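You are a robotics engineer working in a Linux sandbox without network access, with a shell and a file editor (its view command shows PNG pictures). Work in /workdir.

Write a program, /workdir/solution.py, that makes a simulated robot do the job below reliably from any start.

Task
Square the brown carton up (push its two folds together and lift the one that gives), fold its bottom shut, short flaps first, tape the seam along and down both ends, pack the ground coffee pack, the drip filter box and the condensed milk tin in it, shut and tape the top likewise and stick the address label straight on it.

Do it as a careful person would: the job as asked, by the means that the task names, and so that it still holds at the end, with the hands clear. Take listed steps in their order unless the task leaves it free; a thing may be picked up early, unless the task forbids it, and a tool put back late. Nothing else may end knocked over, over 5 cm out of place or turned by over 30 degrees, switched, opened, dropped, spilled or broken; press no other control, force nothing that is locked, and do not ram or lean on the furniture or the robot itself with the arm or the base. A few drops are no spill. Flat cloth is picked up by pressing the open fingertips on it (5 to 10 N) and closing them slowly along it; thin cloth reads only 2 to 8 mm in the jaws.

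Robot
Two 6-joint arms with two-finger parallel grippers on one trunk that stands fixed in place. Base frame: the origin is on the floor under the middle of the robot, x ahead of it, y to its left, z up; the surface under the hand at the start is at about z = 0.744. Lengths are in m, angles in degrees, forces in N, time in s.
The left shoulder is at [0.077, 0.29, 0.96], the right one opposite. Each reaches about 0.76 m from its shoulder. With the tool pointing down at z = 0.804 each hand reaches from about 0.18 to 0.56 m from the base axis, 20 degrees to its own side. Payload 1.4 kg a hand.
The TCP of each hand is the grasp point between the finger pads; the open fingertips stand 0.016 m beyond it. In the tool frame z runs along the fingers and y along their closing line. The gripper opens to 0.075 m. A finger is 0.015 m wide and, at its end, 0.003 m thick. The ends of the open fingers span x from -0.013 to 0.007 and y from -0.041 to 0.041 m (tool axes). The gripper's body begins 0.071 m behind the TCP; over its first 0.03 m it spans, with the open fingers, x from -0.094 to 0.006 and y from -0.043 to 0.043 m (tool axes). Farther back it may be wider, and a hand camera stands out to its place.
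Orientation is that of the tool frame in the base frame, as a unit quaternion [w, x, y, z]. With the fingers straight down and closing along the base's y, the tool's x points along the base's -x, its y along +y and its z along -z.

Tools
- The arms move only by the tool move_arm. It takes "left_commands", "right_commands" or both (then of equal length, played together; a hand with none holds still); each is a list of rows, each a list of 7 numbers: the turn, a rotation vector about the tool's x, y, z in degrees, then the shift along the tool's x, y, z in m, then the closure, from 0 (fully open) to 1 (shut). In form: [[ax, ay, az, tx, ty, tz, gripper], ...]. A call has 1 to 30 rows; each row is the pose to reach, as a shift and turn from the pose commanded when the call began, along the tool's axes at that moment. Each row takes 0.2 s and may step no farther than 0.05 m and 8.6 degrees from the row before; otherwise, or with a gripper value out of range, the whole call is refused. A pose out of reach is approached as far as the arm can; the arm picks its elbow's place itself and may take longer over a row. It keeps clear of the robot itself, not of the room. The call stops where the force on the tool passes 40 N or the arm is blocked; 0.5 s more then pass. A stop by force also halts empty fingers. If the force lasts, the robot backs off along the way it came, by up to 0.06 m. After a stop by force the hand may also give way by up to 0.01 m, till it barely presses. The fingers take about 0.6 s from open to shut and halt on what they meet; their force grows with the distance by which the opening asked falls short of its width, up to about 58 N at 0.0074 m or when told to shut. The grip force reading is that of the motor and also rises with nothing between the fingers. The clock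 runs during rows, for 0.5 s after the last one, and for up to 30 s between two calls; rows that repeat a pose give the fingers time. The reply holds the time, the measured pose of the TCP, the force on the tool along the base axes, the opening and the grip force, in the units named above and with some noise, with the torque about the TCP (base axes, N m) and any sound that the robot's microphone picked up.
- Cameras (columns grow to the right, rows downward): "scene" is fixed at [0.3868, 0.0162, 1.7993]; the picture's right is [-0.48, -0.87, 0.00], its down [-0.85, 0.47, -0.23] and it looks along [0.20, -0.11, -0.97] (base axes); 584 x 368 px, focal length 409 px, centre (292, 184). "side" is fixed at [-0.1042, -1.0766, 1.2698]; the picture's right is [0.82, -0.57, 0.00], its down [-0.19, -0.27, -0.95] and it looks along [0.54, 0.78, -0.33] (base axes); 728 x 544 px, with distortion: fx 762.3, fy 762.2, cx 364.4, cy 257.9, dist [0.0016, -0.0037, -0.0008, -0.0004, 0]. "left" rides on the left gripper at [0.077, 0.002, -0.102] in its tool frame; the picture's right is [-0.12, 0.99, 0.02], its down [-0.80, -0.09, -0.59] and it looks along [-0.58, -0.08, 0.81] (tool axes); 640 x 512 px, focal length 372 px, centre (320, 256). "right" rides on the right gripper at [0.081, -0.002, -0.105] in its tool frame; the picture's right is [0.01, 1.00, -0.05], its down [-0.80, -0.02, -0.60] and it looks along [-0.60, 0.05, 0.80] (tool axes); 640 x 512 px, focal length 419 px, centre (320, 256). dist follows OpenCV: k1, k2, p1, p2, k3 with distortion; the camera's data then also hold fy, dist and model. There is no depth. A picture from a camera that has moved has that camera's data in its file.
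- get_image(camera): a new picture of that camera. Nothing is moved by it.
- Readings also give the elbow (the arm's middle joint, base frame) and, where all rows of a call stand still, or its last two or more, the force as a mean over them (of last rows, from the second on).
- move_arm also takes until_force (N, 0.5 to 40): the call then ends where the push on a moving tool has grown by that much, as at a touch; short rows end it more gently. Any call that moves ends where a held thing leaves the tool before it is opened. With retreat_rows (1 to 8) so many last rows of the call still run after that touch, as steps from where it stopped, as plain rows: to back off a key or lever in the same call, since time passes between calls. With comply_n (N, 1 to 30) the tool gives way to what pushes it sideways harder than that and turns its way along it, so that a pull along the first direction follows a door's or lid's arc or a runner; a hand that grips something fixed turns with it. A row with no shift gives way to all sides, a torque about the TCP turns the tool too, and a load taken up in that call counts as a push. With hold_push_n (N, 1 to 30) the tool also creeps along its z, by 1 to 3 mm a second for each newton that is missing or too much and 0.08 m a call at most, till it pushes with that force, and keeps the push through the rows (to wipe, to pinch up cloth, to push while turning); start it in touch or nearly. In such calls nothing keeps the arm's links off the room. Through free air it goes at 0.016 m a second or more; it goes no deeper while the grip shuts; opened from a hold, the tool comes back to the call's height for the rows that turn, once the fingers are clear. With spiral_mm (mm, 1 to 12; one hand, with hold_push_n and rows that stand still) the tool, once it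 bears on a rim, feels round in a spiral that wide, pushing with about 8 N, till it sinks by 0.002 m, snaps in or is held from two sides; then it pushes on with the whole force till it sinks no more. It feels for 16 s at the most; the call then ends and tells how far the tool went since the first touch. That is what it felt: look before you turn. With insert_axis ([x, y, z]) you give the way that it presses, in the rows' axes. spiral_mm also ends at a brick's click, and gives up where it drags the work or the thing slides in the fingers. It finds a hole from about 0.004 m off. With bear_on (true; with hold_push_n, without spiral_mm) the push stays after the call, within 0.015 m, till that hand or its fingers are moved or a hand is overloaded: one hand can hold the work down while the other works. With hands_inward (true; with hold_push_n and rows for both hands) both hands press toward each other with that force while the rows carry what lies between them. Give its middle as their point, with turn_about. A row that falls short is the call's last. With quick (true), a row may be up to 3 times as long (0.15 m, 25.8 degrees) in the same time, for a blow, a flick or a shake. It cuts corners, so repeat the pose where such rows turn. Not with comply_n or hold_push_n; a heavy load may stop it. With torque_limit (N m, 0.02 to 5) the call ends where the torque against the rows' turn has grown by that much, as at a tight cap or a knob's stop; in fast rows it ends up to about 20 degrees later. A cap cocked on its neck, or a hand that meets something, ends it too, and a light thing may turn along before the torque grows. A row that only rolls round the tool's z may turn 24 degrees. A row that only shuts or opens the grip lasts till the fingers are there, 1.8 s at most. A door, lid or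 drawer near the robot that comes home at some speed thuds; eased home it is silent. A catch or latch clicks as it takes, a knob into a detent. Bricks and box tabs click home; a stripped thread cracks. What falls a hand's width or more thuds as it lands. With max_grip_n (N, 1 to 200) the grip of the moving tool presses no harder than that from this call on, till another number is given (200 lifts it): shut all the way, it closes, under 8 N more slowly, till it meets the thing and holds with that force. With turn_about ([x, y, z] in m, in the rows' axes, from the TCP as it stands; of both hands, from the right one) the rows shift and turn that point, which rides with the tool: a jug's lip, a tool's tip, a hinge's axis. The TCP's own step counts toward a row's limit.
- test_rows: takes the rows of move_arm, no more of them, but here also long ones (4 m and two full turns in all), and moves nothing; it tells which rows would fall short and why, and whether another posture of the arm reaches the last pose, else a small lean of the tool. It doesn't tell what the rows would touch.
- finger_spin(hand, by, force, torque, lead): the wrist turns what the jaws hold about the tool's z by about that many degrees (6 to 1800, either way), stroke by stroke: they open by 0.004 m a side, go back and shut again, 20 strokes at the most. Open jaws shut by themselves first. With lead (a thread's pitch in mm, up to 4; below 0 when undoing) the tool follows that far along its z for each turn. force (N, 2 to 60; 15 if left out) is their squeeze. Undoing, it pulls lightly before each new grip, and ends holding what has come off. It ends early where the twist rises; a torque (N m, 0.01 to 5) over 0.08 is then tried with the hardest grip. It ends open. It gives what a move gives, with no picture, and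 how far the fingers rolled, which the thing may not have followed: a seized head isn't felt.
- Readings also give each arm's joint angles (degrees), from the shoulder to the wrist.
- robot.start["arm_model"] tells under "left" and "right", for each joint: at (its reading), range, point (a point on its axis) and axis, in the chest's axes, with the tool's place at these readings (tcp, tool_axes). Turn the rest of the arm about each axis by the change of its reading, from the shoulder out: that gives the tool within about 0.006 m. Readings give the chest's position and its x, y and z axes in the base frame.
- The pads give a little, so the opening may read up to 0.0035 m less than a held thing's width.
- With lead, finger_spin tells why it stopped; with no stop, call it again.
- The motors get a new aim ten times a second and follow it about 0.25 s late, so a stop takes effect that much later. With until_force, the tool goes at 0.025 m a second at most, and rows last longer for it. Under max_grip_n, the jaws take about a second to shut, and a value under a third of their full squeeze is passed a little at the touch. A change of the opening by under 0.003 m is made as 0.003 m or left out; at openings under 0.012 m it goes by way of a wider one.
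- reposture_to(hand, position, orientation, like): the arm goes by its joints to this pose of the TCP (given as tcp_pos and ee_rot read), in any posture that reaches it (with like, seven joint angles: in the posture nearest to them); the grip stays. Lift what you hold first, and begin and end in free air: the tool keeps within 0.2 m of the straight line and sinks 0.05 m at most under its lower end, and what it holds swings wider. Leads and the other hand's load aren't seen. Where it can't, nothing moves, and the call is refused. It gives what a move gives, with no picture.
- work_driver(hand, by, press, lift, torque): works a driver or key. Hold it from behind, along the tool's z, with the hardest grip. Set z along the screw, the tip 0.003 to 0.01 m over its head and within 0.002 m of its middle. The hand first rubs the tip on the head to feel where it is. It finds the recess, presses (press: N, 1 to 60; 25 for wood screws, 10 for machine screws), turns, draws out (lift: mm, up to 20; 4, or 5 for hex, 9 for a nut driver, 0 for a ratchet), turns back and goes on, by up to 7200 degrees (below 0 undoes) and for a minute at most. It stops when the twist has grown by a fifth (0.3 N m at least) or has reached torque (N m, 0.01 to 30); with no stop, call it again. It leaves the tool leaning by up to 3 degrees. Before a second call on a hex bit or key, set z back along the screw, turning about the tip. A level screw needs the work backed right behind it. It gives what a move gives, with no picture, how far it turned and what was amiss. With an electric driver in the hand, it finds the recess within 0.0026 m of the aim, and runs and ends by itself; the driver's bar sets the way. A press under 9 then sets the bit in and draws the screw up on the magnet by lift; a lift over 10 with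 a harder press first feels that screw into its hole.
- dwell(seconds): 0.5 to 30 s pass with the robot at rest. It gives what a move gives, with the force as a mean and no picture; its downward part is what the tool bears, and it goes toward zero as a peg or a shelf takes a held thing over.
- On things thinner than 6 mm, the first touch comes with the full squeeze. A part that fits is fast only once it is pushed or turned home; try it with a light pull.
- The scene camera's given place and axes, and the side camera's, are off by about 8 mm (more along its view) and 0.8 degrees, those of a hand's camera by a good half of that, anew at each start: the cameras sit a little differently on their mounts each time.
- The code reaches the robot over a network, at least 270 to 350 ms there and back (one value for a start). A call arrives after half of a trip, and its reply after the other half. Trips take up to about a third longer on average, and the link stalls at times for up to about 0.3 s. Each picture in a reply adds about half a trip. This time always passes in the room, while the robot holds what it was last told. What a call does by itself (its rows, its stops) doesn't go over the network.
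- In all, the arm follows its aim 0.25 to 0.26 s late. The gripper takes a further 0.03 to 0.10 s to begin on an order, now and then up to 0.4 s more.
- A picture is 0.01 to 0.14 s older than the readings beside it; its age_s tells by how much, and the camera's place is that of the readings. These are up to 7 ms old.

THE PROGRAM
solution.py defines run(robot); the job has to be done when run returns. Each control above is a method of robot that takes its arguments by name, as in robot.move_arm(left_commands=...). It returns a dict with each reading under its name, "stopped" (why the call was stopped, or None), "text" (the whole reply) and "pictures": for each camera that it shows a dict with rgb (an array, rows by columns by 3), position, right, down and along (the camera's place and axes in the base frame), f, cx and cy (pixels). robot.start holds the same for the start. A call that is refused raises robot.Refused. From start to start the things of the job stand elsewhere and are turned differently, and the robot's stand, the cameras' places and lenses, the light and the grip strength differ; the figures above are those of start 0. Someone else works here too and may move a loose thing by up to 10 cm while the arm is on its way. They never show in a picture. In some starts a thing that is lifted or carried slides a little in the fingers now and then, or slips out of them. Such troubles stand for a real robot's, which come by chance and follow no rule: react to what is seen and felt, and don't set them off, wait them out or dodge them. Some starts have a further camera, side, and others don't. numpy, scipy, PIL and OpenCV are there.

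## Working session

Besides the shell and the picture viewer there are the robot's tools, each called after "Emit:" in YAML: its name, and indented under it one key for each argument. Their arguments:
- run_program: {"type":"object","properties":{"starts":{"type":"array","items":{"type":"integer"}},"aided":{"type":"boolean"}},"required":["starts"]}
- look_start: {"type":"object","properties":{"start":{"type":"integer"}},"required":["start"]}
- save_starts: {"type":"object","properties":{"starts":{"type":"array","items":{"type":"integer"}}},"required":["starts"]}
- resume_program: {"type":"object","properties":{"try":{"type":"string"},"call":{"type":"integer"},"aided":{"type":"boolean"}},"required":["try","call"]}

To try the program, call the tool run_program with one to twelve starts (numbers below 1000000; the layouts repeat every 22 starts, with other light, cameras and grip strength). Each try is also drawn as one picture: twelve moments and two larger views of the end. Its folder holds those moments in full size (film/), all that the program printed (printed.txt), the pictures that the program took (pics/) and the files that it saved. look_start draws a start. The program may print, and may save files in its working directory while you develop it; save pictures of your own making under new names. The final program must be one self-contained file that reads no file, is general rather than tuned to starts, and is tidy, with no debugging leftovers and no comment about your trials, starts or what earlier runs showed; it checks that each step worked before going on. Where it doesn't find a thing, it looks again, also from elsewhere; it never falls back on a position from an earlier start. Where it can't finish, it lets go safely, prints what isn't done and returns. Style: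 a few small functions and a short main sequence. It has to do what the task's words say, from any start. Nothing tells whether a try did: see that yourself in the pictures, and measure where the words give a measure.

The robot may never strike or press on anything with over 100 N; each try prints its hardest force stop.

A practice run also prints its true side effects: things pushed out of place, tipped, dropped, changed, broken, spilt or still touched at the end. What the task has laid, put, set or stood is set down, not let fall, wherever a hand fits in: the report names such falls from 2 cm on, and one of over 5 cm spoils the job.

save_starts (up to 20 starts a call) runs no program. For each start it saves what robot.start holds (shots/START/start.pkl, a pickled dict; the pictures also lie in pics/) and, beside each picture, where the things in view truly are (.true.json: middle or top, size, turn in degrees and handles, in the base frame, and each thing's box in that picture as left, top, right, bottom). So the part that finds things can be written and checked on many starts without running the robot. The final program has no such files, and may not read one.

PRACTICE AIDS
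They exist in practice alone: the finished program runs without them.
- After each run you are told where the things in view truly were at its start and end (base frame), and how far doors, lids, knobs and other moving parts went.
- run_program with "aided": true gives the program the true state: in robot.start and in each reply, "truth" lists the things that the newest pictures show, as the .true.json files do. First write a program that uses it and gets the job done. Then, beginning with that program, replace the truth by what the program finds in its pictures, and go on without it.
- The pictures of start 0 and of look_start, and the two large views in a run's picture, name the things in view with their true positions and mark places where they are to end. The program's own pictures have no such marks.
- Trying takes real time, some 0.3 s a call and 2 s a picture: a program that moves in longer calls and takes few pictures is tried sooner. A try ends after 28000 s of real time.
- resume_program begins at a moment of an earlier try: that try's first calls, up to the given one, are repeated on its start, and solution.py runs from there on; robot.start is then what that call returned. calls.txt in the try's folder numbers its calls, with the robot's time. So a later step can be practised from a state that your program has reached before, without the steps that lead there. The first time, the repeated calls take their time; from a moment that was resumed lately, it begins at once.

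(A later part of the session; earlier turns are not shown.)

```bash
cd /workdir && cat src/g_seeing.py src/h_handling.py
```

```text
# ---------------------------------------------------------------- finding things

# Lowest and highest shades: warmth against the table's, greenness and lightness against the card's.
COLOURS = {"card": ((0.3, -0.09, -1.6), (1.2, 0.11, 0.8)),
           "yellow": ((0.5, 0.09, -1.2), (9, 9, 9)),
           "brown": ((0.17, -0.25, -9), (1.2, -0.03, 9)),
           "red": ((0.45, -9, -9), (9, -0.24, 9)),
           "blue": ((-9, -9, -1.3), (-0.17, 9, 0)),
           "metal": ((0.07, -0.12, -0.5), (0.36, 0.06, 9)),
           "dark": ((-0.4, -9, -9), (0.25, 9, -0.4)),
           "white": ((-0.1, -0.15, 0.2), (0.33, 0.08, 9))}
SOFTNESS = np.float32([0.1, 0.03, 0.12])


def likeness(picture, colour):
    """From 1 on this colour to -1 on grey; about 0 on other colours and behind the arms."""
    if colour == "tin":
        return np.maximum(likeness(picture, "blue"), likeness(picture, "metal"))
    low, high = np.float32(COLOURS[colour])
    like = (np.minimum(picture.shades - low, high - picture.shades) / SOFTNESS).min(2)
    like = np.clip(like, np.where(picture.shades[..., 0] > 0.35, -0.25, -1), 1)
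    return cv2.morphologyEx(np.float32(like), cv2.MORPH_CLOSE, np.ones((3, 3))) * (1 - picture.hidden)


def running_sum(image):
    return np.pad(image, 1).cumsum(1)


def sum_within(sums, pixels):
    """Sum of an image, given by its running sums, over the convex hull of these pixels."""
    a = cv2.convexHull(np.float32(pixels))[:, 0]
    b = np.roll(a, 1, 0)
    top, bottom = np.clip([a[:, 1].min(), a[:, 1].max()], -1, len(sums))
    rows = top + (bottom - top) * np.arange(0.5, 60)[:, None] / 60
    share = (rows - a[:, 1]) / (b[:, 1] - a[:, 1] + 1e-6)
    columns = a[:, 0] + share * (b[:, 0] - a[:, 0])
    beside = 1e9 * (np.abs(share - 0.5) > 0.5) * (1 + np.abs(columns))
    ends = np.c_[(columns + beside).min(1), (columns - beside).max(1)]
    values = ndimage.map_coordinates(sums, [rows.repeat(2, 1) + 1, np.clip(ends + 0.5, 0, 9999)], order=1, mode="nearest")
    return (values[:, 1] - values[:, 0]).mean() * (bottom - top)


def match(pictures, shape, guesses, form=(), leeway=()):
    """Slides a shape over the table, from the best of each group of guesses, till it covers most of its colours.

    `shape(*form)` lists convex parts as (colour, corners, weight). Returns pose, form and quality (1 at best).
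    """
    sums = [{colour: running_sum(likeness(picture, colour)) for colour, _, _ in shape(*form)} for picture in pictures]

    def area(pose, form, sums=sums):
        parts = [(colour, pose(corners), weight) for colour, corners, weight in shape(*form)]
        return sum(weight * sum_within(table[colour], picture.project(corners))
                   * ((corners.mean(0) - picture.pose.p) @ picture.pose.R[:, 2] / picture.f) ** 2
                   for picture, table in zip(pictures, sums) for colour, corners, weight in parts)

    def refine(guess):
        def varied(x):
            return Pose(guess.p + np.r_[x[:2], 0] / 100, turn(6 * x[2] * Z) @ guess.R), form + x[3:] * leeway

        x = np.zeros(3 + len(form))
        for step in (1.5, -0.4):
            fit = minimize(lambda x: x[3:] @ x[3:] - 1e4 * area(*varied(x)), x, method="Nelder-Mead", options=dict(
                initial_simplex=np.r_[[x], x + step * np.eye(len(x))], xatol=0.03, fatol=0.05))
            x = fit.x
        return fit.fun, *varied(x)

    starts = [max(group, key=lambda guess: area(guess, form)) for group in guesses]
    _, pose, form = min(map(refine, starts), key=lambda entry: entry[0])
    seen = [dict.fromkeys(sums[0], running_sum(1.0 - picture.hidden)) for picture in pictures]
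    return pose, form, area(pose, form) / (area(pose, form, seen) + 5e-4)


def spots(pictures, colour, z, mark, allowed, yaws):
    """Level poses at height z that have their point `mark` where most of a colour shows."""
    grid = ground_grid(z + mark[2], MAP_STEP)
    votes = sum(np.nan_to_num(picture.sample(likeness(picture, colour).clip(0), grid)) for picture in pictures)
    votes = np.where(allowed(grid), ndimage.gaussian_filter(votes, 0.017 / MAP_STEP), -9)
    peaks = (votes == ndimage.maximum_filter(votes, 9)) & (votes >= min(votes.max(), 0.4 * votes.max()))
    return [[level(*place, yaw) @ Pose(-mark) for yaw in yaws] for place in grid[peaks][np.argsort(-votes[peaks])[:4]]]


HUB = np.array([-0.105, 0.059, 0.027])
RING = np.array([turn(angle * Z) @ X for angle in range(0, 360, 20)])


def goods_shape(colour):
    """Shape of a box of one colour, or of the blue tin, standing on its frame's origin."""
    def box(length, width, height):
        return [(colour, box_corners((-0.5, 0.5), (-0.5, 0.5), (0, 1)) * [length, width, height], 1)]

    def tin(length, _, height):
        lid = RING * length / 2 + height * Z
        return [("tin", np.r_[lid, lid * [1, 1, 0]], 1), (colour, np.r_[lid, lid * [1, 1, 0.25]], 0.5), (colour, lid, -0.5)]

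    return tin if colour == "blue" else box


def gun_shape():
    """The tape gun's frame lies in its roller: x from the handle to the nose, y to the side of the roll."""
    return [("red", RING * 0.036 + HUB, 1),
            ("red", box_corners((-0.294, -0.175), (0.021, 0.043), (-0.015, 0.015)), 1)]


def label_shape():
    """The white label on its dark feeder."""
    label = box_corners((-0.038, 0.038), (-0.057, 0.057), (0,))
    return [("white", label, 1), ("dark", label, -0.4),
            ("dark", np.r_[label, box_corners((-0.052, 0.052), (-0.03, 0.08), (-0.07, -0.005))], 0.4)]


def flat_shape(_=0.0):
    return [("card", box_corners((-0.109, 0.26), (-0.125, 0.125), (0.003, 0.011)), 1)]


def carton_shape(depth, height=0.075):
    """Shape of the erected carton from `depth` under its opening to `height` over it, by its skew."""
    corners = box_corners((-0.112, 0.112), (-0.077, 0.077), (-depth, height))
    return lambda skew=0.0: [("card", corners @ [X, turn(-skew * Z) @ Y, Z], 1)]


def seek(cell, name, place, finder):
    """Surveys a place, and then from other postures, till the finder makes the thing out."""
    for shift in ((0, 0, 0), (0.1, 0.15, 0), (-0.1, -0.15, 0), (0, 0.3, 0), (0, -0.3, 0)):
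        found = finder(cell.survey(np.add(place, shift)))
        if found:
            return found
    raise Failed(f"the {name} was not found")


def find_goods(cell, name):
    """Finds one of the goods on the table and notes it down."""
    colour, size = GOODS[name].colour, GOODS[name].size
    others = [thing for key, thing in cell.things.items() if key not in GOODS]

    def allowed(grid):
        return ((np.hypot(grid[..., 0] - 0.42, grid[..., 1]) < 0.5) & (cell.room(grid) > 0.02) & (cell.inboard(grid) > 0)
                & (clearance(grid - 0.025 * Z, others, each=True) > 0.012))

    def finder(pictures):
        guesses = spots(pictures, colour, cell.table, 0.03 * Z, allowed, range(0, 180, 20))
        pose, form, quality = match(pictures, goods_shape(colour), guesses, size, 0.008)
        SEEN(name, pose, form, quality)
        return quality > 0.25 and Thing(pose + form[2] / 2 * Z, form[[0, 0, 2]] if colour == "blue" else form, colour == "blue")

    place = cell.things[name].pose.p if name in cell.things else (0.45, 0.13, cell.table)
    cell.things[name] = seek(cell, name, place, finder)
    return cell.things[name]


def find_gun(cell):
    def finder(pictures):
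        guesses = spots(pictures, "red", cell.table + 0.029, HUB, lambda grid: grid[..., 1] < 0.1, range(0, 360, 10))
        pose, _, quality = match(pictures, gun_shape, guesses)
        SEEN("red tape gun", pose @ Pose((-0.141, 0.05, 0)), (), quality)
        return quality > 0.45 and pose

    gun = seek(cell, "tape gun", cell.things["gun"].pose.p if "gun" in cell.things else (0.42, -0.48, cell.table), finder)
    cell.things["gun"] = GUN.at(gun)
    return gun


def find_label(cell):
    """The label on its feeder; its y axis points away from the free end."""
    def finder(pictures):
        guesses = spots(pictures, "white", cell.table + 0.075, 0 * Z,
                        lambda grid: (cell.room(grid) > 0.04) & (grid[..., 1] < 0.4) & (cell.inboard(grid) > 0), range(-170, 0, 20))
        pose, _, quality = match(pictures, label_shape, guesses)
        SEEN("address label", pose, (), quality)
        return quality > 0.45 and pose

    label = seek(cell, "label", cell.things["feeder"].pose.p if "feeder" in cell.things else (0.6, 0.1, cell.table), finder)
    cell.things["feeder"] = FEEDER.at(label)
    return label


def find_carton(cell, guess, shape, pictures=None):
    """Looks for the carton in one shape near a guess; notes its pose if it is there."""
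    guesses = [[Pose(guess.p + shift, turn(yaw * Z) @ guess.R) for yaw in (-20, 0, 20)
                for shift in box_corners((-0.07, 0, 0.07), (-0.07, 0, 0.07), (0,))]]
    pose, skew, quality = match(pictures or cell.survey(guess.p), shape, guesses, (0.0,), 4.0)
    SEEN("carton", pose, skew, quality)
    if quality < 0.75:
        return False
    corners = shape(0)[0][1]
    cell.carton, cell.things["carton"] = pose, Thing(pose @ Pose(corners.mean(0)), np.ptp(corners, axis=0))
    return True


def unmoved(cell, shape):
    """Whether the scene camera still shows the carton where it was found."""
    pose, _, quality = match([cell.look()], shape, [[cell.carton]])
    CLOSE(cell.carton, pose, quality)
    return pose.distance(cell.carton)[0] < 0.022


# ---------------------------------------------------------------- picking and placing

def best_of(candidates, *merits):
    """The candidate whose lowest merit is highest, and that merit; cheap merits come first."""
    best, highest = None, -np.inf
    for lowest, candidate in sorted(((merits[0](entry), entry) for entry in candidates), key=lambda pair: -pair[0]):
        for merit in merits[1:]:
            if lowest > highest:
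                lowest = min(lowest, merit(candidate))
        if lowest > highest:
            best, highest = candidate, lowest
    return best, highest


def places(xs, ys, z, yaws):
    return [level(x, y, z, yaw) for x in np.arange(*xs) for y in np.arange(*ys) for yaw in range(*yaws)]


def reach_merit(arm, *poses):
    return arm.margin(*poses) / 12 - 0.3


def grip_merit(arm, pose, obstacles):
    """Above 0 where the hand can be at this pose; 1 where it has room and reach to spare."""
    reach = reach_merit(arm, pose)
    return reach if reach < 0 else min(reach, clearance(pose(HAND_POINTS), obstacles) / 0.015 - 0.2, 1)


def pick(cell, arm, shape, pose, grip, force):
    """Takes hold of a thing after a last look from close by; returns its pose, or None if it is not held."""
    arm.fly(arm.eased(pose @ grip + 0.2 * Z), OPEN, arm.eased(pose @ grip + 0.11 * Z))
    shift = arm.settle(pose @ grip @ Pose(-0.045 * Z))
    seen, _, quality = match([cell.look(arm)], shape, [[pose]])
    metres, _ = (seen @ grip).distance(pose @ grip)
    CLOSE(pose, seen, quality)
    if quality > 0.3 and metres < 0.02:
        if seen.distance(pose)[1] > 10:
            seen = pose + ((seen @ grip).p - (pose @ grip).p)
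        if (arm.go(seen @ grip @ Pose(-0.04 * Z) + shift, seen @ grip + shift, speed=0.05)
                and arm.go(SHUT, SHUT, max_grip_n=force) and arm.gap > 0.012):
            return seen
    let_go(arm)
    return None


def let_go(arm):
    arm.load = Arm.load
    arm.go(arm.aim, OPEN, OPEN, arm.eased(arm.aim + 0.05 * Z), arm.eased(arm.aim + 0.16 * Z))


def set_down(arm, pose, lift):
    """Carries what the arm holds to a tool pose, passing `lift` above it; tells whether it was still held."""
    rise = (pose.p[2] + lift - arm.aim.p[2]) * Z
    held = ((rise[2] < 0 or arm.go(arm.eased(arm.aim + 0.4 * rise), arm.eased(arm.aim + rise), speed=0.1))
            and arm.fly(arm.eased(pose + lift * Z), speed=0.13)
            and arm.go(arm.eased(pose + 0.025 * Z), speed=0.1) and arm.go(pose, speed=0.04))
    let_go(arm)
    return held


def top_grips(thing, leans, offsets=(0,)):
    """Ways to hold a thing by its top, in its own frame, for each lean along and across the jaws."""
    spins = [spin for spin in range(0, 360, 30 if thing.is_round else 90)
             if thing.is_round or thing.half[1 - spin % 180 // 90] < max(0.033, thing.half[:2].min() + 0.002)]
    return [Pose(turn(spin * Z) @ [off, 0, thing.half[2] - 0.012], turn(spin * Z) @ turn(across * X) @ turn(along * Y) @ DOWN)
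            for off in offsets for spin in spins for along, across in leans]


def pick_goods(cell, arm, name, grip):
    thing = cell.things[name]
    parts = [(colour, corners - thing.half * Z, weight)
             for colour, corners, weight in goods_shape(GOODS[name].colour)(*2 * thing.half)]
    return pick(cell, arm, lambda: parts, thing.pose, grip, GOODS[name].grip)


def plan_shift(cell, name, wish):
    """An arm, its grip and a free place of high `wish` to which it can bring one of the goods."""
    thing, obstacles = cell.things[name], cell.obstacles(name)
    foot = thing.pose.inverse()(thing.foot())

    def merit(place):
        points = place(foot)
        room = min(cell.inboard(points).min() / 0.035 - 0.2, cell.room(points).min() / 0.03 - 1,
                   clearance(points, obstacles) / 0.02 - 0.5)
        return min(room, wish(place)) if room > 0 else room

    free = places((0.26, 0.7, 0.025), (-0.3, 0.3, 0.025), thing.pose.p[2], (0, 180, 20))
    free = sorted(((merit(place), place) for place in free), key=lambda pair: -pair[0])[:60]
    free += [(merit, place @ level(0, 0, 0, 180)) for merit, place in free]
    leans = [(along, across) for along in (0, 12, -12, 24, -24, 36, -36) for across in (0, 8, -8, 16, -16)]
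    best = (0, None, None, None)
    for arm in cell.arms:
        for grip in top_grips(thing, leans, (0, 0.025, -0.025) if thing.half.max() > 0.045 else (0,)):
            upright = grip.R[2, 2] ** 2 * (1 - 2 * abs(grip.R[2, 1])) * (1 - 15 * np.hypot(*grip.p[:2]))
            first = grip_merit(arm, thing.pose @ grip, obstacles)
            for merit, place in free:
                if min(first, merit) * upright > best[0]:
                    merit = min(first, merit, grip_merit(arm, place @ grip, obstacles)) * upright
                    best = max(best, (merit, arm, grip, place), key=lambda entry: entry[0])
    return best[1:]


def shift_goods(cell, name, wish):
    """Tries to move one of the goods to a place of high `wish`; tells whether there was a way to."""
    arm, grip, place = plan_shift(cell, name, wish)
    if arm and pick_goods(cell, arm, name, grip):
        set_down(arm, place @ grip, 0.1)
    return bool(arm)


def gun_grip(way, lean=22):
    """The hand on the gun's handle, its camera toward the nose (1) or away from it (-1)."""
    return Pose((-0.2, 0.032, -0.004), axes(turn(-lean * Y) @ -Z, way * X))


GUN_GRIPS = [gun_grip(way, lean) for lean in (22, 10, 34) for way in (1, -1)]


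def carrying_grip(arm, gun, goal):
    """The grip that serves best at two poses of the gun, and its merit."""
    return best_of(GUN_GRIPS, lambda grip: min(grip_merit(arm, pose @ grip, [TRUNK]) for pose in (gun, goal)))


def take_gun(cell, gun, grip):
    """Grips the gun with the right hand; returns the hand's pose in the gun's frame, or None."""
    arm = cell.right
    gun = pick(cell, arm, gun_shape, gun, grip, 200)
    if not gun:
        return None
    held = gun.inverse() @ arm.pose
    held.p[1] = grip.p[1]
    arm.load = (5.6, held.inverse()([-0.1, 0.05, 0]))
    return held


def bring_gun(cell, goal):
    """Lays the gun at a pose on the table, unless it is there; returns where it lies."""
    for _ in range(5):
        gun = find_gun(cell)
        metres, degrees = GUN.at(gun).pose.distance(GUN.at(goal).pose)
        if metres < 0.022 and degrees < 10:
            return gun
        held = take_gun(cell, gun, carrying_grip(cell.right, gun, goal)[0])
        if held:
            set_down(cell.right, goal @ held, 0.06)
    raise Failed("the tape gun could not be moved")


def plan_gun_rest(cell, gun, zones):
    """A place out of the zones, if possible its own, at which the gun can be taken for taping."""
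    arm, foot, middle = cell.right, GUN.foot(), GUN.at(gun).pose
    foot = foot[(foot[:, 0] > -0.17) | (np.abs(foot[:, 1] - 0.032) < 0.02)]

    def room(place):
        points = place(foot)
        metres, degrees = middle.distance(GUN.at(place).pose)
        return min(cell.inboard(points).min() / 0.03, cell.room(points).min() / 0.03 - 0.3, clearance(points, zones) / 0.04,
                   1 if place is gun else 0.8 - metres - degrees / 900)

    rests = places((0, 0.62, 0.025), (-0.8, -0.38, 0.025), gun.p[2], (-180, 180, 10))
    return best_of([gun] + [place @ GUN.pose.inverse() for place in rests], room,
                   lambda place: grip_merit(arm, place @ GUN_GRIPS[0], [TRUNK]), lambda place: carrying_grip(arm, gun, place)[1])
```

```bash
cd /workdir && cat src/i_erect.py src/j_fold.py src/k_tape.py src/l_pack.py src/n_main.py src/z_dev.py
```

```text
# ---------------------------------------------------------------- erecting and turning the carton
# The erected carton's frame lies in the middle of the opening that is worked on: x to the right along the seam.

POINT = np.array([-0.003, 0, TIP])
FLAP, LONG, SHORT = 0.076, 0.179, 0.105  # a flap; the opening's height with the other end open, and shut
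LYING = Pose((0, -0.0505, 0.077), turn(90 * X))  # the carton on a long wall, mouth to the robot
# Where both arms reach best for each step: x, y and yaw.
STATIONS = {"fold bottom": (0.44, -0.19, -72), "tape bottom": (0.43, -0.19, -55), "tip": (0.44, -0.15, -88),
            "pack": (0.41, -0.27, -62), "fold top": (0.45, -0.27, -72), "tape top": (0.43, -0.25, -55)}
FOOTPRINT = Thing(Pose(0.09 * Z), (0.224, 0.154, 0.18))


def station(cell, name, height=0.0):
    """The carton's pose for a step, drawn back a little where the feeder or the leaflet stands near."""
    x, y, yaw = STATIONS[name]
    for back in np.arange(0, 0.041, 0.005):
        pose = level(x, y, cell.table, yaw) - back * cell.edge.R[:, 0]
        foot = FOOTPRINT.at(pose).foot()
        if clearance(foot, [cell.things["feeder"]]) > (0.055 if name == "tip" else 0.025) and cell.room(foot).min() > 0.03:
            break
    return pose + height * Z


def work_zones(cell):
    return [FOOTPRINT.at(station(cell, name)) for name in STATIONS] + [FOOTPRINT.at(station(cell, "tip") + 0.04 * X)]


def prop(flat):
    """The left fingertips on the table against the fold that stays down."""
    return flat @ placing(POINT, np.array([-0.123, 0, 0.002]), axes(0.5 * X - Z, -Y))


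def lever(flat, angle, out=0.0):
    """The right fingertips on the fold that lifts, with its wall raised by an angle."""
    return flat @ placing(POINT, [0.114 + out, 0, 0.0037] + turn(-angle * Y) @ X * 0.15, axes(-0.5 * X - Z, -Y))


def raising(cell, lying, goal, depth):
    """The left hand's poses as it stands the lying carton up by its upper flap, and their reach."""
    def way(slant, along):
        for share in np.linspace(0, 1, 11):
            box = lying.toward(goal, share)
            box += (cell.table - box(box_corners((0,), (-0.077, 0.077), (-depth, FLAP)))[:, 2].min() + min(share, 0.2) / 10) * Z
            yield box @ HINGE["back"] @ Pose((along, 0, 0.051), turn(18 * (1 - share) * X) @ axes((-slant, 0, -1), X))

    return best_of([list(way(*hold)) for hold in ((0.78, 0.01), (1.15, 0.02), (1.5, 0.03), (0.5, 0.01))],
                   lambda poses: min(reach_merit(cell.left, poses[0] @ Pose(-0.05 * Z), *poses[::2]), 1))


def squaring_zones(cell, flat):
    """What the flat carton sweeps on its way to this pose, as it is squared there and as it is stood up."""
    lying, upright = Thing(Pose((-0.02, 0, 0.07)), (0.3, 0.254, 0.14)), station(cell, "fold bottom")
    return ([Thing(cell.carton.toward(flat, share) @ FLAT.pose, 1.8 * FLAT.half) for share in (0.33, 0.67)]
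            + [FLAT.at(flat), Thing(flat @ Pose((0.045, 0, 0.04)), (0.5, 0.1, 0.08)), lying.at(flat), FOOTPRINT.at(flat.toward(upright, 0.5))])


def plan_squaring(cell):
    """A pose for the flat carton that both hands reach and that has few things in its way."""
    feet, upright = {name: thing.foot() for name, thing in cell.things.items()}, station(cell, "fold bottom", LONG)
    outline = FLAT.foot()

    def handy(flat):
        return 1 - 5 * np.linalg.norm(flat.p[:2] - [0.41, -0.1]) - abs(heading(flat.R[:, 0]) + 88) / 80

    def room(flat):
        return min(handy(flat), cell.inboard(flat([[-0.14, 0, 0], [-0.11, -0.05, 0], [0.29, 0, 0]])).min() / 0.03,
                   cell.room(flat(outline)).min() / 0.02)

    def unhindered(flat):
        zones = squaring_zones(cell, flat)
        in_the_way = sum(clearance(feet[name], zones) < 0.008 for name in GOODS)
        return min(handy(flat) / (1 + in_the_way), *(clearance(feet[name], zones) / 0.02 for name in ("feeder", "gun")))

    return best_of(places((0.33, 0.5, 0.02), (-0.24, 0.03, 0.02), cell.table, (-120, -60, 8)), room,
                   lambda flat: reach_merit(cell.left, prop(flat)),
                   lambda flat: reach_merit(cell.right, *(lever(flat, angle) for angle in (0, 90, 140))),
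                   unhindered, lambda flat: raising(cell, flat @ Pose(-0.03 * X) @ LYING, upright, LONG)[1])


def drag_flat(cell, goal):
    """Slides the flat carton under the fingertips of both hands; tells whether it lies at the goal."""
    if not find_carton(cell, cell.carton, flat_shape):
        raise Failed("the flat carton was lost from sight")
    metres, degrees = cell.carton.distance(goal)
    if metres < 0.018 and degrees < 6:
        return True

    def touch(arm, flat, lift=0.0, force=0):
        point = flat((0.14, 0, 0.014 + lift) if arm is cell.right else (-0.07, 0, 0.011 + lift))
        leant = arm.eased(Pose(point, turn(heading(point - arm.shoulder) * Z) @ turn(-24 * Y) @ DOWN))
        return arm.pressing(placing(POINT, point, leant.R), -force * Z)

    start = cell.carton
    fly({arm: [touch(arm, start, 0.14), SHUT, touch(arm, start, 0.03)] for arm in cell.arms})
    if unmoved(cell, flat_shape):
        move({arm: [touch(arm, start), touch(arm, start, 0, 8)] for arm in cell.arms}, speed=0.04)
        move({arm: [touch(arm, start.toward(goal, share), 0, 8) for share in np.linspace(0, 1.03, 6)] for arm in cell.arms},
             speed=0.06, spin=20)
        cell.carton = goal
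    move({arm: [touch(arm, cell.carton, 0.02), touch(arm, cell.carton, 0.15)] for arm in cell.arms})
    return False


def square_up(cell, height):
    """Pushes the folds together, lifts the one that gives and bends the walls so far that they stay square."""
    (left, right), flat = cell.arms, cell.carton
    along = flat.R[:, 0]
    stop, beside = prop(flat), lever(flat, 0, 0.014) - 0.002 * Z
    fly({left: [left.eased(stop + 0.13 * Z), SHUT, stop + 0.03 * Z], right: [right.eased(beside + 0.13 * Z), SHUT, beside + 0.03 * Z]})
    if unmoved(cell, flat_shape):
        move({left: [stop, left.pressing(stop, -12 * Z)], right: [beside, right.pressing(beside, -5 * Z)]}, speed=0.03)
        stop, push = left.pose, lever(flat, 0, -0.02)
        push.p[2] = right.pose.p[2] + height
        right.go(push + 0.034 * along + 0.002 * Z, push + 0.03 * along, push, speed=0.02)
        move({left: [left.pressing(stop, 15 * along - 12 * Z)], right: [right.pressing(push, -20 * along)]}, speed=0.03)
        SNAP('q')
        if (right.pose(POINT) - left.pose(POINT)) @ along > 0.345:
            flat += ((right.pose(POINT) - flat.p) @ along - 0.258) * along
            raise_walls(cell, flat, stop)
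        else:
            move({left: [stop], right: [push + 0.03 * along + 0.01 * Z]}, speed=0.06)
    move({arm: [arm.eased(arm.aim + 0.12 * Z)] for arm in cell.arms if arm.aim.p[2] < 1})
    if find_carton(cell, flat @ Pose(-0.025 * X) @ LYING, carton_shape(LONG)):
        return True
    find_carton(cell, flat, flat_shape)
    return False


def raise_walls(cell, flat, stop):
    left, right = cell.arms
    arc = ((12, 23), (25, 16), (40, 7), (55, 2), (70, 0), (85, 0))
    move({left: [left.pressing(stop, force / 2 * flat.R[:, 0] - 12 * Z) for _, force in arc],
          right: [right.pressing(lever(flat, angle), force * unit(flat(-0.11 * X) - lever(flat, angle)(POINT)))
                  for angle, force in arc]}, speed=0.05)
    right.go(right.pressing(lever(flat, 88), -6 * Z), speed=0.03)
    left.go(stop, stop + 0.03 * Z - 0.005 * flat.R[:, 0], left.eased(stop + 0.2 * Z - 0.07 * flat.R[:, 0]))
    cell.park(left)
    right.go(*[right.pressing(lever(flat, angle), -4 * Z) for angle in (95, 105, 115, 125, 135, *[143] * 8)], speed=0.05)
    SNAP('r')
    right.go(*[right.pressing(lever(flat, angle), -Z) for angle in (135, 125, 115, 105, 95, 90)],
             lever(flat, 90) + 0.04 * Z, speed=0.05)


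def stand_up(cell, name, depth):
    """Stands the lying carton up at a station, mouth upward; tells whether it stands."""
    left, goal = cell.left, station(cell, name, depth)
    (first, *way), _ = raising(cell, cell.carton, goal, depth)
    left.fly(first @ Pose(-0.07 * Z) + 0.06 * Z, OPEN, first @ Pose(-0.07 * Z))
    if unmoved(cell, carton_shape(depth)) and left.go(first, SHUT, SHUT, speed=0.08, max_grip_n=40):
        if left.go(*way, speed=0.1, spin=25):
            left.go(way[-1] - 0.02 * Z, speed=0.04)
    left.go(0.3, 0.3, left.aim @ Pose(-0.08 * Z))
    pictures = cell.survey(goal.p)
    if find_carton(cell, goal, carton_shape(depth), pictures):
        return True
    if find_carton(cell, cell.carton, carton_shape(depth), pictures):
        return False
    raise Failed("the carton neither stands nor lies where it should")


def clasp(cell, foot, *steps):
    """Both hands' poses at the carton's end walls for steps of (y, z, distance off the wall, force)."""
    tilts = {cell.left: axes((0.4, -0.7, -0.6), -Z), cell.right: axes((0.15, 0.85, -0.5), -Z)}
    return {arm: [arm.pressing(placing(POINT, foot((arm.sign * (0.1158 + off), y, z)), tilts[arm]), -force * arm.sign * foot.R[:, 0])
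                  for y, z, off, force in steps] for arm in cell.arms}


def slide(cell, goal, y, z, shape):
    """Takes the carton between the fingertips and slides it to a goal on the table; tells whether it is held."""
    foot = cell.carton + (cell.table - cell.carton.p[2]) * Z
    fly({arm: [poses[0], SHUT, poses[1]] for arm, poses in clasp(cell, foot, (y, 0.22, 0.05, 0), (y, z, 0.03, 0)).items()})
    if not unmoved(cell, shape):
        move(clasp(cell, foot, (y, 0.22, 0.05, 0)))
        return False
    move(clasp(cell, foot, (y, z, 0, 0), (y, z, 0, 9)), speed=0.05)
    ways = [clasp(cell, foot.toward(goal, share), (y, z + 0.006 * share, 0, 9)) for share in np.linspace(0, 1, 6)]
    move({arm: [way[arm][0] for way in ways] for arm in cell.arms}, speed=0.06)
    return True


def tip_over(cell):
    """Lays the carton, which stands on its open flaps, down with its mouth to the robot; tells whether it lies."""
    foot, standing = station(cell, "tip"), carton_shape(LONG, 0.002)
    if not find_carton(cell, cell.carton, standing):
        raise Failed("the taped carton was lost from sight")
    if not slide(cell, foot, -0.045, 0.127, standing):
        return False
    if move(clasp(cell, foot, (-0.02, 0.17, 0, 9), (-0.01, 0.192, 0, 9), (0.02, 0.15, 0, 9), (0.045, 0.122, 0, 9)), speed=0.04):
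        move(clasp(cell, foot, (0.045, 0.122, 0, 0)), speed=0.08)
    move(clasp(cell, foot, (0.045, 0.125, 0.03, 0), (0, 0.22, 0.05, 0)), speed=0.1)
    cell.carton = foot + LONG * Z
    return find_carton(cell, foot @ Pose(0.024 * Y) @ LYING, carton_shape(SHORT))


# ---------------------------------------------------------------- folding the flaps
# The erected carton's frame lies in the middle of its upper opening: x to the right along the seam, y away.

HINGE = {"front": level(0, -0.075, 0, 0), "right": level(0.11, 0, -0.0035, 90),
         "back": level(0, 0.075, 0, 180), "left": level(-0.11, 0, -0.0035, -90)}
RIGHT_TILT = turn(33 * X) @ axes(-0.38 * X - Z, -Y)
LEFT_TILT = axes(1.1 * X - Z, -X)
PRESS_TILT = axes(0.8 * X - Z, -X)


def flap(name, angle):
    return HINGE[name] @ Pose(R=turn(-angle * X))


def stroke(box, R, *places, y=0.0, point=POINT):
    """Tool poses that lead the fingertips through places (x, z) of the carton."""
    return [box @ placing(point, np.array([x, y, z]), R) for x, z in places]


def roll(box, name, start, end):
    """Tool poses that turn a long flap, held by its left end, from one angle to another."""
    way = 1 if name == "back" else -1
    hold = Pose((0.097 * way, 0, 0.057), axes((-way, 0, -0.33), -Z))
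    return [box @ flap(name, angle) @ hold for angle in np.linspace(start, end, 6)]


def fold_short_flaps(cell, box):
    """Slides the carton to `box`, creases both short flaps and leaves the right hand holding them down."""
    left, right = cell.arms
    steady = Pose((-0.07, -0.075, 0.055), axes(X - Z, -X))
    left.fly(cell.carton @ steady @ Pose(-0.08 * Z), OPEN)
    left.go(cell.carton @ steady, SHUT, SHUT, box @ steady, speed=0.07, spin=15, max_grip_n=200)
    cell.carton = box
    first, *push = stroke(box, RIGHT_TILT, (0.15, 0.12), (0.14, 0.058), (0.048, 0.056), (0.045, 0.03), (0.06, -0.006))
    right.fly(first, SHUT)
    right.go(*push, speed=0.06)
    SNAP('a')

    right.go(*stroke(box, RIGHT_TILT, (0.09, 0.08), (0.14, 0.04), (0.14, -0.012), (0.115, -0.012)), speed=0.1)
    left.go(0.5, 0.5, left.aim @ Pose(-0.07 * Z), SHUT, *stroke(box, LEFT_TILT, (-0.15, 0.1), (-0.14, 0.058)))
    move({left: stroke(box, LEFT_TILT, (-0.048, 0.055), (-0.045, 0.027), (-0.075, 0)),
          right: stroke(box, RIGHT_TILT, (0.103, -0.015), (0.103, -0.015), (0.115, -0.015))}, speed=0.05)
    SNAP('b')

    right.go(*stroke(box, RIGHT_TILT, (0.14, -0.004), (0.135, 0.08)), OPEN)
    right.go(*stroke(box, RIGHT_TILT, (-0.01, 0.11), (-0.05, 0.02), (-0.052, -0.003), y=0.005,
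                     point=POINT + 0.04 * Y), speed=0.08)
    SNAP('c')


def fold_long_flaps(cell, goal):
    """Rolls both long flaps in, slides the carton to `goal` and leaves the left hand holding it shut."""
    (left, right), box = cell.arms, cell.carton

    def pinch(first, *rest):
        left.go(0.3, first @ Pose(-0.06 * Z))
        left.go(first, SHUT, SHUT, speed=0.08)
        left.go(*rest, speed=0.05)

    left.go(*stroke(box, LEFT_TILT, (-0.15, 0.06)))
    pinch(*roll(box, "back", 0, 42))
    SNAP('d')
    right.go(right.aim @ Pose(-0.14 * Z), speed=0.1)
    cell.park(right)
    left.go(*roll(box, "back", 42, 82), speed=0.05)
    SNAP('e')
    left.go(*roll(box, "back", 82, 42), 0.5, 0.5, speed=0.08)
    left.go(left.aim @ Pose(-0.06 * Z))
    pinch(*roll(box, "front", 0, 82))
    SNAP('f')
    left.go(*roll(box, "front", 82, 70), roll(goal, "front", 70, 70)[0], speed=0.07, spin=20)
    cell.carton = goal
    above, touching, pinned = map(right.eased, stroke(goal, RIGHT_TILT, (0.05, 0.09), (0.05, 0.025), (0.05, 0.003), y=-0.025))
    right.fly(above, SHUT, touching)
    move({left: roll(goal, "front", 80, 80)[:1], right: [pinned, right.pressing(pinned, -7 * Z)]}, speed=0.04)
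    left.go(0.85, 0.85, left.aim @ Pose(-0.06 * Z), speed=0.06)
    SNAP('g')
    press_shut(cell, 0.015)
    right.go(pinned, above)
    SNAP('h')


def press_shut(cell, aside=0.0):
    """Holds both long flaps down with the open left hand, which may come from a little aside."""
    left = cell.left
    *way, shut = [cell.carton @ placing(POINT, np.array(point), PRESS_TILT) for point in (
        (-0.15, 0, 0.06), (-0.13, aside, 0.085), (-0.04, aside, 0.08), (-0.04, aside, 0.05), (-0.04, 0, 0.035), (-0.04, 0, 0.004))]
    left.go(way[0], OPEN, *way[1:3])
    left.go(*way[3:], shut, left.pressing(shut, -16 * Z), speed=0.05)


# ---------------------------------------------------------------- taping

ROLLER = 0.0125
SHUT_BOX = np.array([0.1118, 0.0768, 0.002])  # half length, half width and top of the shut carton


def tape_seam(cell, held):
    """Rolls tape up the right end, along the seam and down the left end, while the left hand holds the carton."""
    (left, right), box = cell.arms, cell.carton
    end, _, top = SHUT_BOX

    def at(x, z, facing, lean, force, off=0.0):
        """The aim that presses the roller on the point (x, z) of a face turned `facing` degrees from the top."""
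        normal = turn(facing * Y) @ Z
        gun = Pose([x, 0, z] + (ROLLER + off) * normal, turn(-lean * Y) @ axes(-Y, -Z))
        return right.pressing(box @ gun @ held, -force * box.R @ normal, held.inverse().p)

    right.fly(at(end, 0.06, 90, 15, 0, 0.08), at(end, -0.068, 90, 15, 0, 0.03))
    SNAP('i')
    right.go(at(end, -0.068, 90, 15, 0), at(end, -0.068, 90, 15, 6), at(end, -0.012, 90, 15, 6),
             *[at(end, top, facing, 15, 1) for facing in (90, 60, 30, 0)],
             at(end - 0.01, top, 0, 15, 7), at(0.025, top, 0, 5, 7), speed=0.035)
    SNAP('j')
    hold = box @ placing(POINT, np.array([-0.05, 0.055, top]), axes(turn(-50 * Z) @ turn(-68 * Y) @ -Z, -Z))
    left.go(*stroke(box, PRESS_TILT, (-0.04, 0.004), (-0.07, 0.03)), SHUT, hold + 0.03 * Z, speed=0.1)
    left.go(hold, left.pressing(hold, -15 * Z), speed=0.05)
    SNAP('k'); MARK('half')
    right.go(at(-0.04, top, 0, 35, 7), at(0.01 - end, top, 0, 52, 7), speed=0.035, spin=20)
    SNAP('l')
    right.go(at(-end, top, 0, 53, 3), at(-end - 0.03, top, 0, 53, 0), at(-end, -0.028, -90, 53, 0, 0.018),
             at(-end, -0.028, -90, 53, 0), at(-end, -0.028, -90, 53, 5), speed=0.035)
    SNAP('m')
    right.go(at(-end, -0.07, -90, 53, 5), speed=0.035)
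    SNAP('n'); MARK('down')
    right.go(at(-end, -0.072, -90, 45, 4), at(-end, -0.072, -90, 40, 0), speed=0.05, spin=15)
    SNAP('n')
    right.go(at(-end, -0.06, -90, 35, 0, 0.04), at(-end, 0.06, -90, 25, 0, 0.06), speed=0.08, spin=20)
    SNAP('o')
    left.go(hold, hold + 0.04 * Z + 0.05 * box.R[:, 1])
    cell.park(left)
    right.go(at(0.1, top, 0, 15, 0, 0.07))


# ---------------------------------------------------------------- packing

FLOOR = 0.0075


def stow(cell, name, grip):
    """Takes one of the goods with the right hand and sets it down in the carton."""
    arm, goods, thing = cell.right, GOODS[name], cell.things[name]
    tilt = turn(goods.across * X) @ turn(goods.along * Y) @ DOWN
    foot = (Pose(R=tilt) @ grip.inverse())(box_corners(*np.outer(thing.half, (-1, 1))))[:, 2].min()

    def over(share, height):
        """Tool pose with the thing's foot at this height over the table, that share of the way to its wall."""
        place = (goods.place * (0.5 + share / 2), share * y, cell.table + height - foot - cell.carton.p[2])
        return arm.eased(cell.carton @ Pose(place, tilt))

    if not pick_goods(cell, arm, name, grip):
        return False
    y = np.sign(goods.across) * (0.056 - arm.gap / 2)
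    if not (arm.go(*[arm.eased(arm.aim + rise * Z) for rise in (0.04, 0.12, 0.21)], speed=0.1)
            and arm.fly(over(0.3, 0.21), speed=0.12)):
        let_go(arm)
        return False
    if arm.go(over(0.3, 0.15), over(0.5, 0.1), over(1, 0.058), speed=0.08):
        arm.go(over(1, FLOOR), speed=0.04)
    SNAP('s')
    arm.go(*[max(1 - (arm.gap + 0.012) / OPENING, OPEN)] * 2, over(0.8, 0.05), speed=0.06)
    arm.go(over(0.3, 0.12), over(0.3, 0.19))
    return True


def pack(cell, name):
    """Brings one of the goods within the right hand's reach, or into the carton; tells whether it is in."""
    thing = find_goods(cell, name)
    find_carton(cell, cell.carton, carton_shape(SHORT))
    obstacles, grips = cell.obstacles(name), top_grips(thing, [(GOODS[name].along, 0)])

    def best_grip(place):
        return best_of(grips, lambda grip: grip_merit(cell.right, place @ grip, obstacles))

    grip, merit = best_grip(thing.pose)
    if merit <= 0:
        if not shift_goods(cell, name, lambda place: best_grip(place)[1]):
            raise Failed(f"the {name} cannot be brought within reach")
        return False
    if not stow(cell, name, grip):
        return False
    del cell.things[name]
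    return True


# ---------------------------------------------------------------- the job

def insist(what, step, *args, tries=4):
    if not any(step(*args) for _ in range(tries)):
        raise Failed(f"{what} did not work")


def clear_away(cell, name, zones):
    """Moves one of the goods out of the zones; tells whether it needs no moving, or cannot be moved."""
    thing = find_goods(cell, name)
    foot = thing.pose.inverse()(thing.foot())
    return clearance(thing.foot(), zones) > 0.008 or not shift_goods(cell, name, lambda place: min(
        clearance(place(foot), zones) / 0.03 - 0.3, 1.3 - 2 * np.linalg.norm(place.p[:2] - [0.4, 0.1])))


def make_room(cell):
    """Finds everything, clears the middle of the table and slides the flat carton there; returns the gun's own pose."""
    map_table(cell)
    find_label(cell)
    for name in GOODS:
        find_goods(cell, name)
    gun = find_gun(cell)
    zones = work_zones(cell)
    cell.gun_rest, _ = plan_gun_rest(cell, gun, zones + [cell.things["carton"], FLAT.at(level(0.41, -0.12, cell.table, -88))])
    bring_gun(cell, cell.gun_rest)
    flat, _ = plan_squaring(cell)
    zones += squaring_zones(cell, flat)
    for name in GOODS:
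        if clearance(cell.things[name].foot(), zones) < 0.008:
            insist(f"moving the {name} aside", clear_away, cell, name, zones)
    MARK('cleared')
    insist("sliding the flat carton", drag_flat, cell, flat)
    return gun


def erect(cell):
    if not any(square_up(cell, height) for height in (0.006, 0.004, 0.008, 0.006)):
        raise Failed("the carton did not open")
    MARK('tube')
    insist("standing the carton up", stand_up, cell, "fold bottom", LONG)


def SNAP(*a): pass
def MARK(*a): pass
def SEEN(*a): pass
def CLOSE(*a): pass
```

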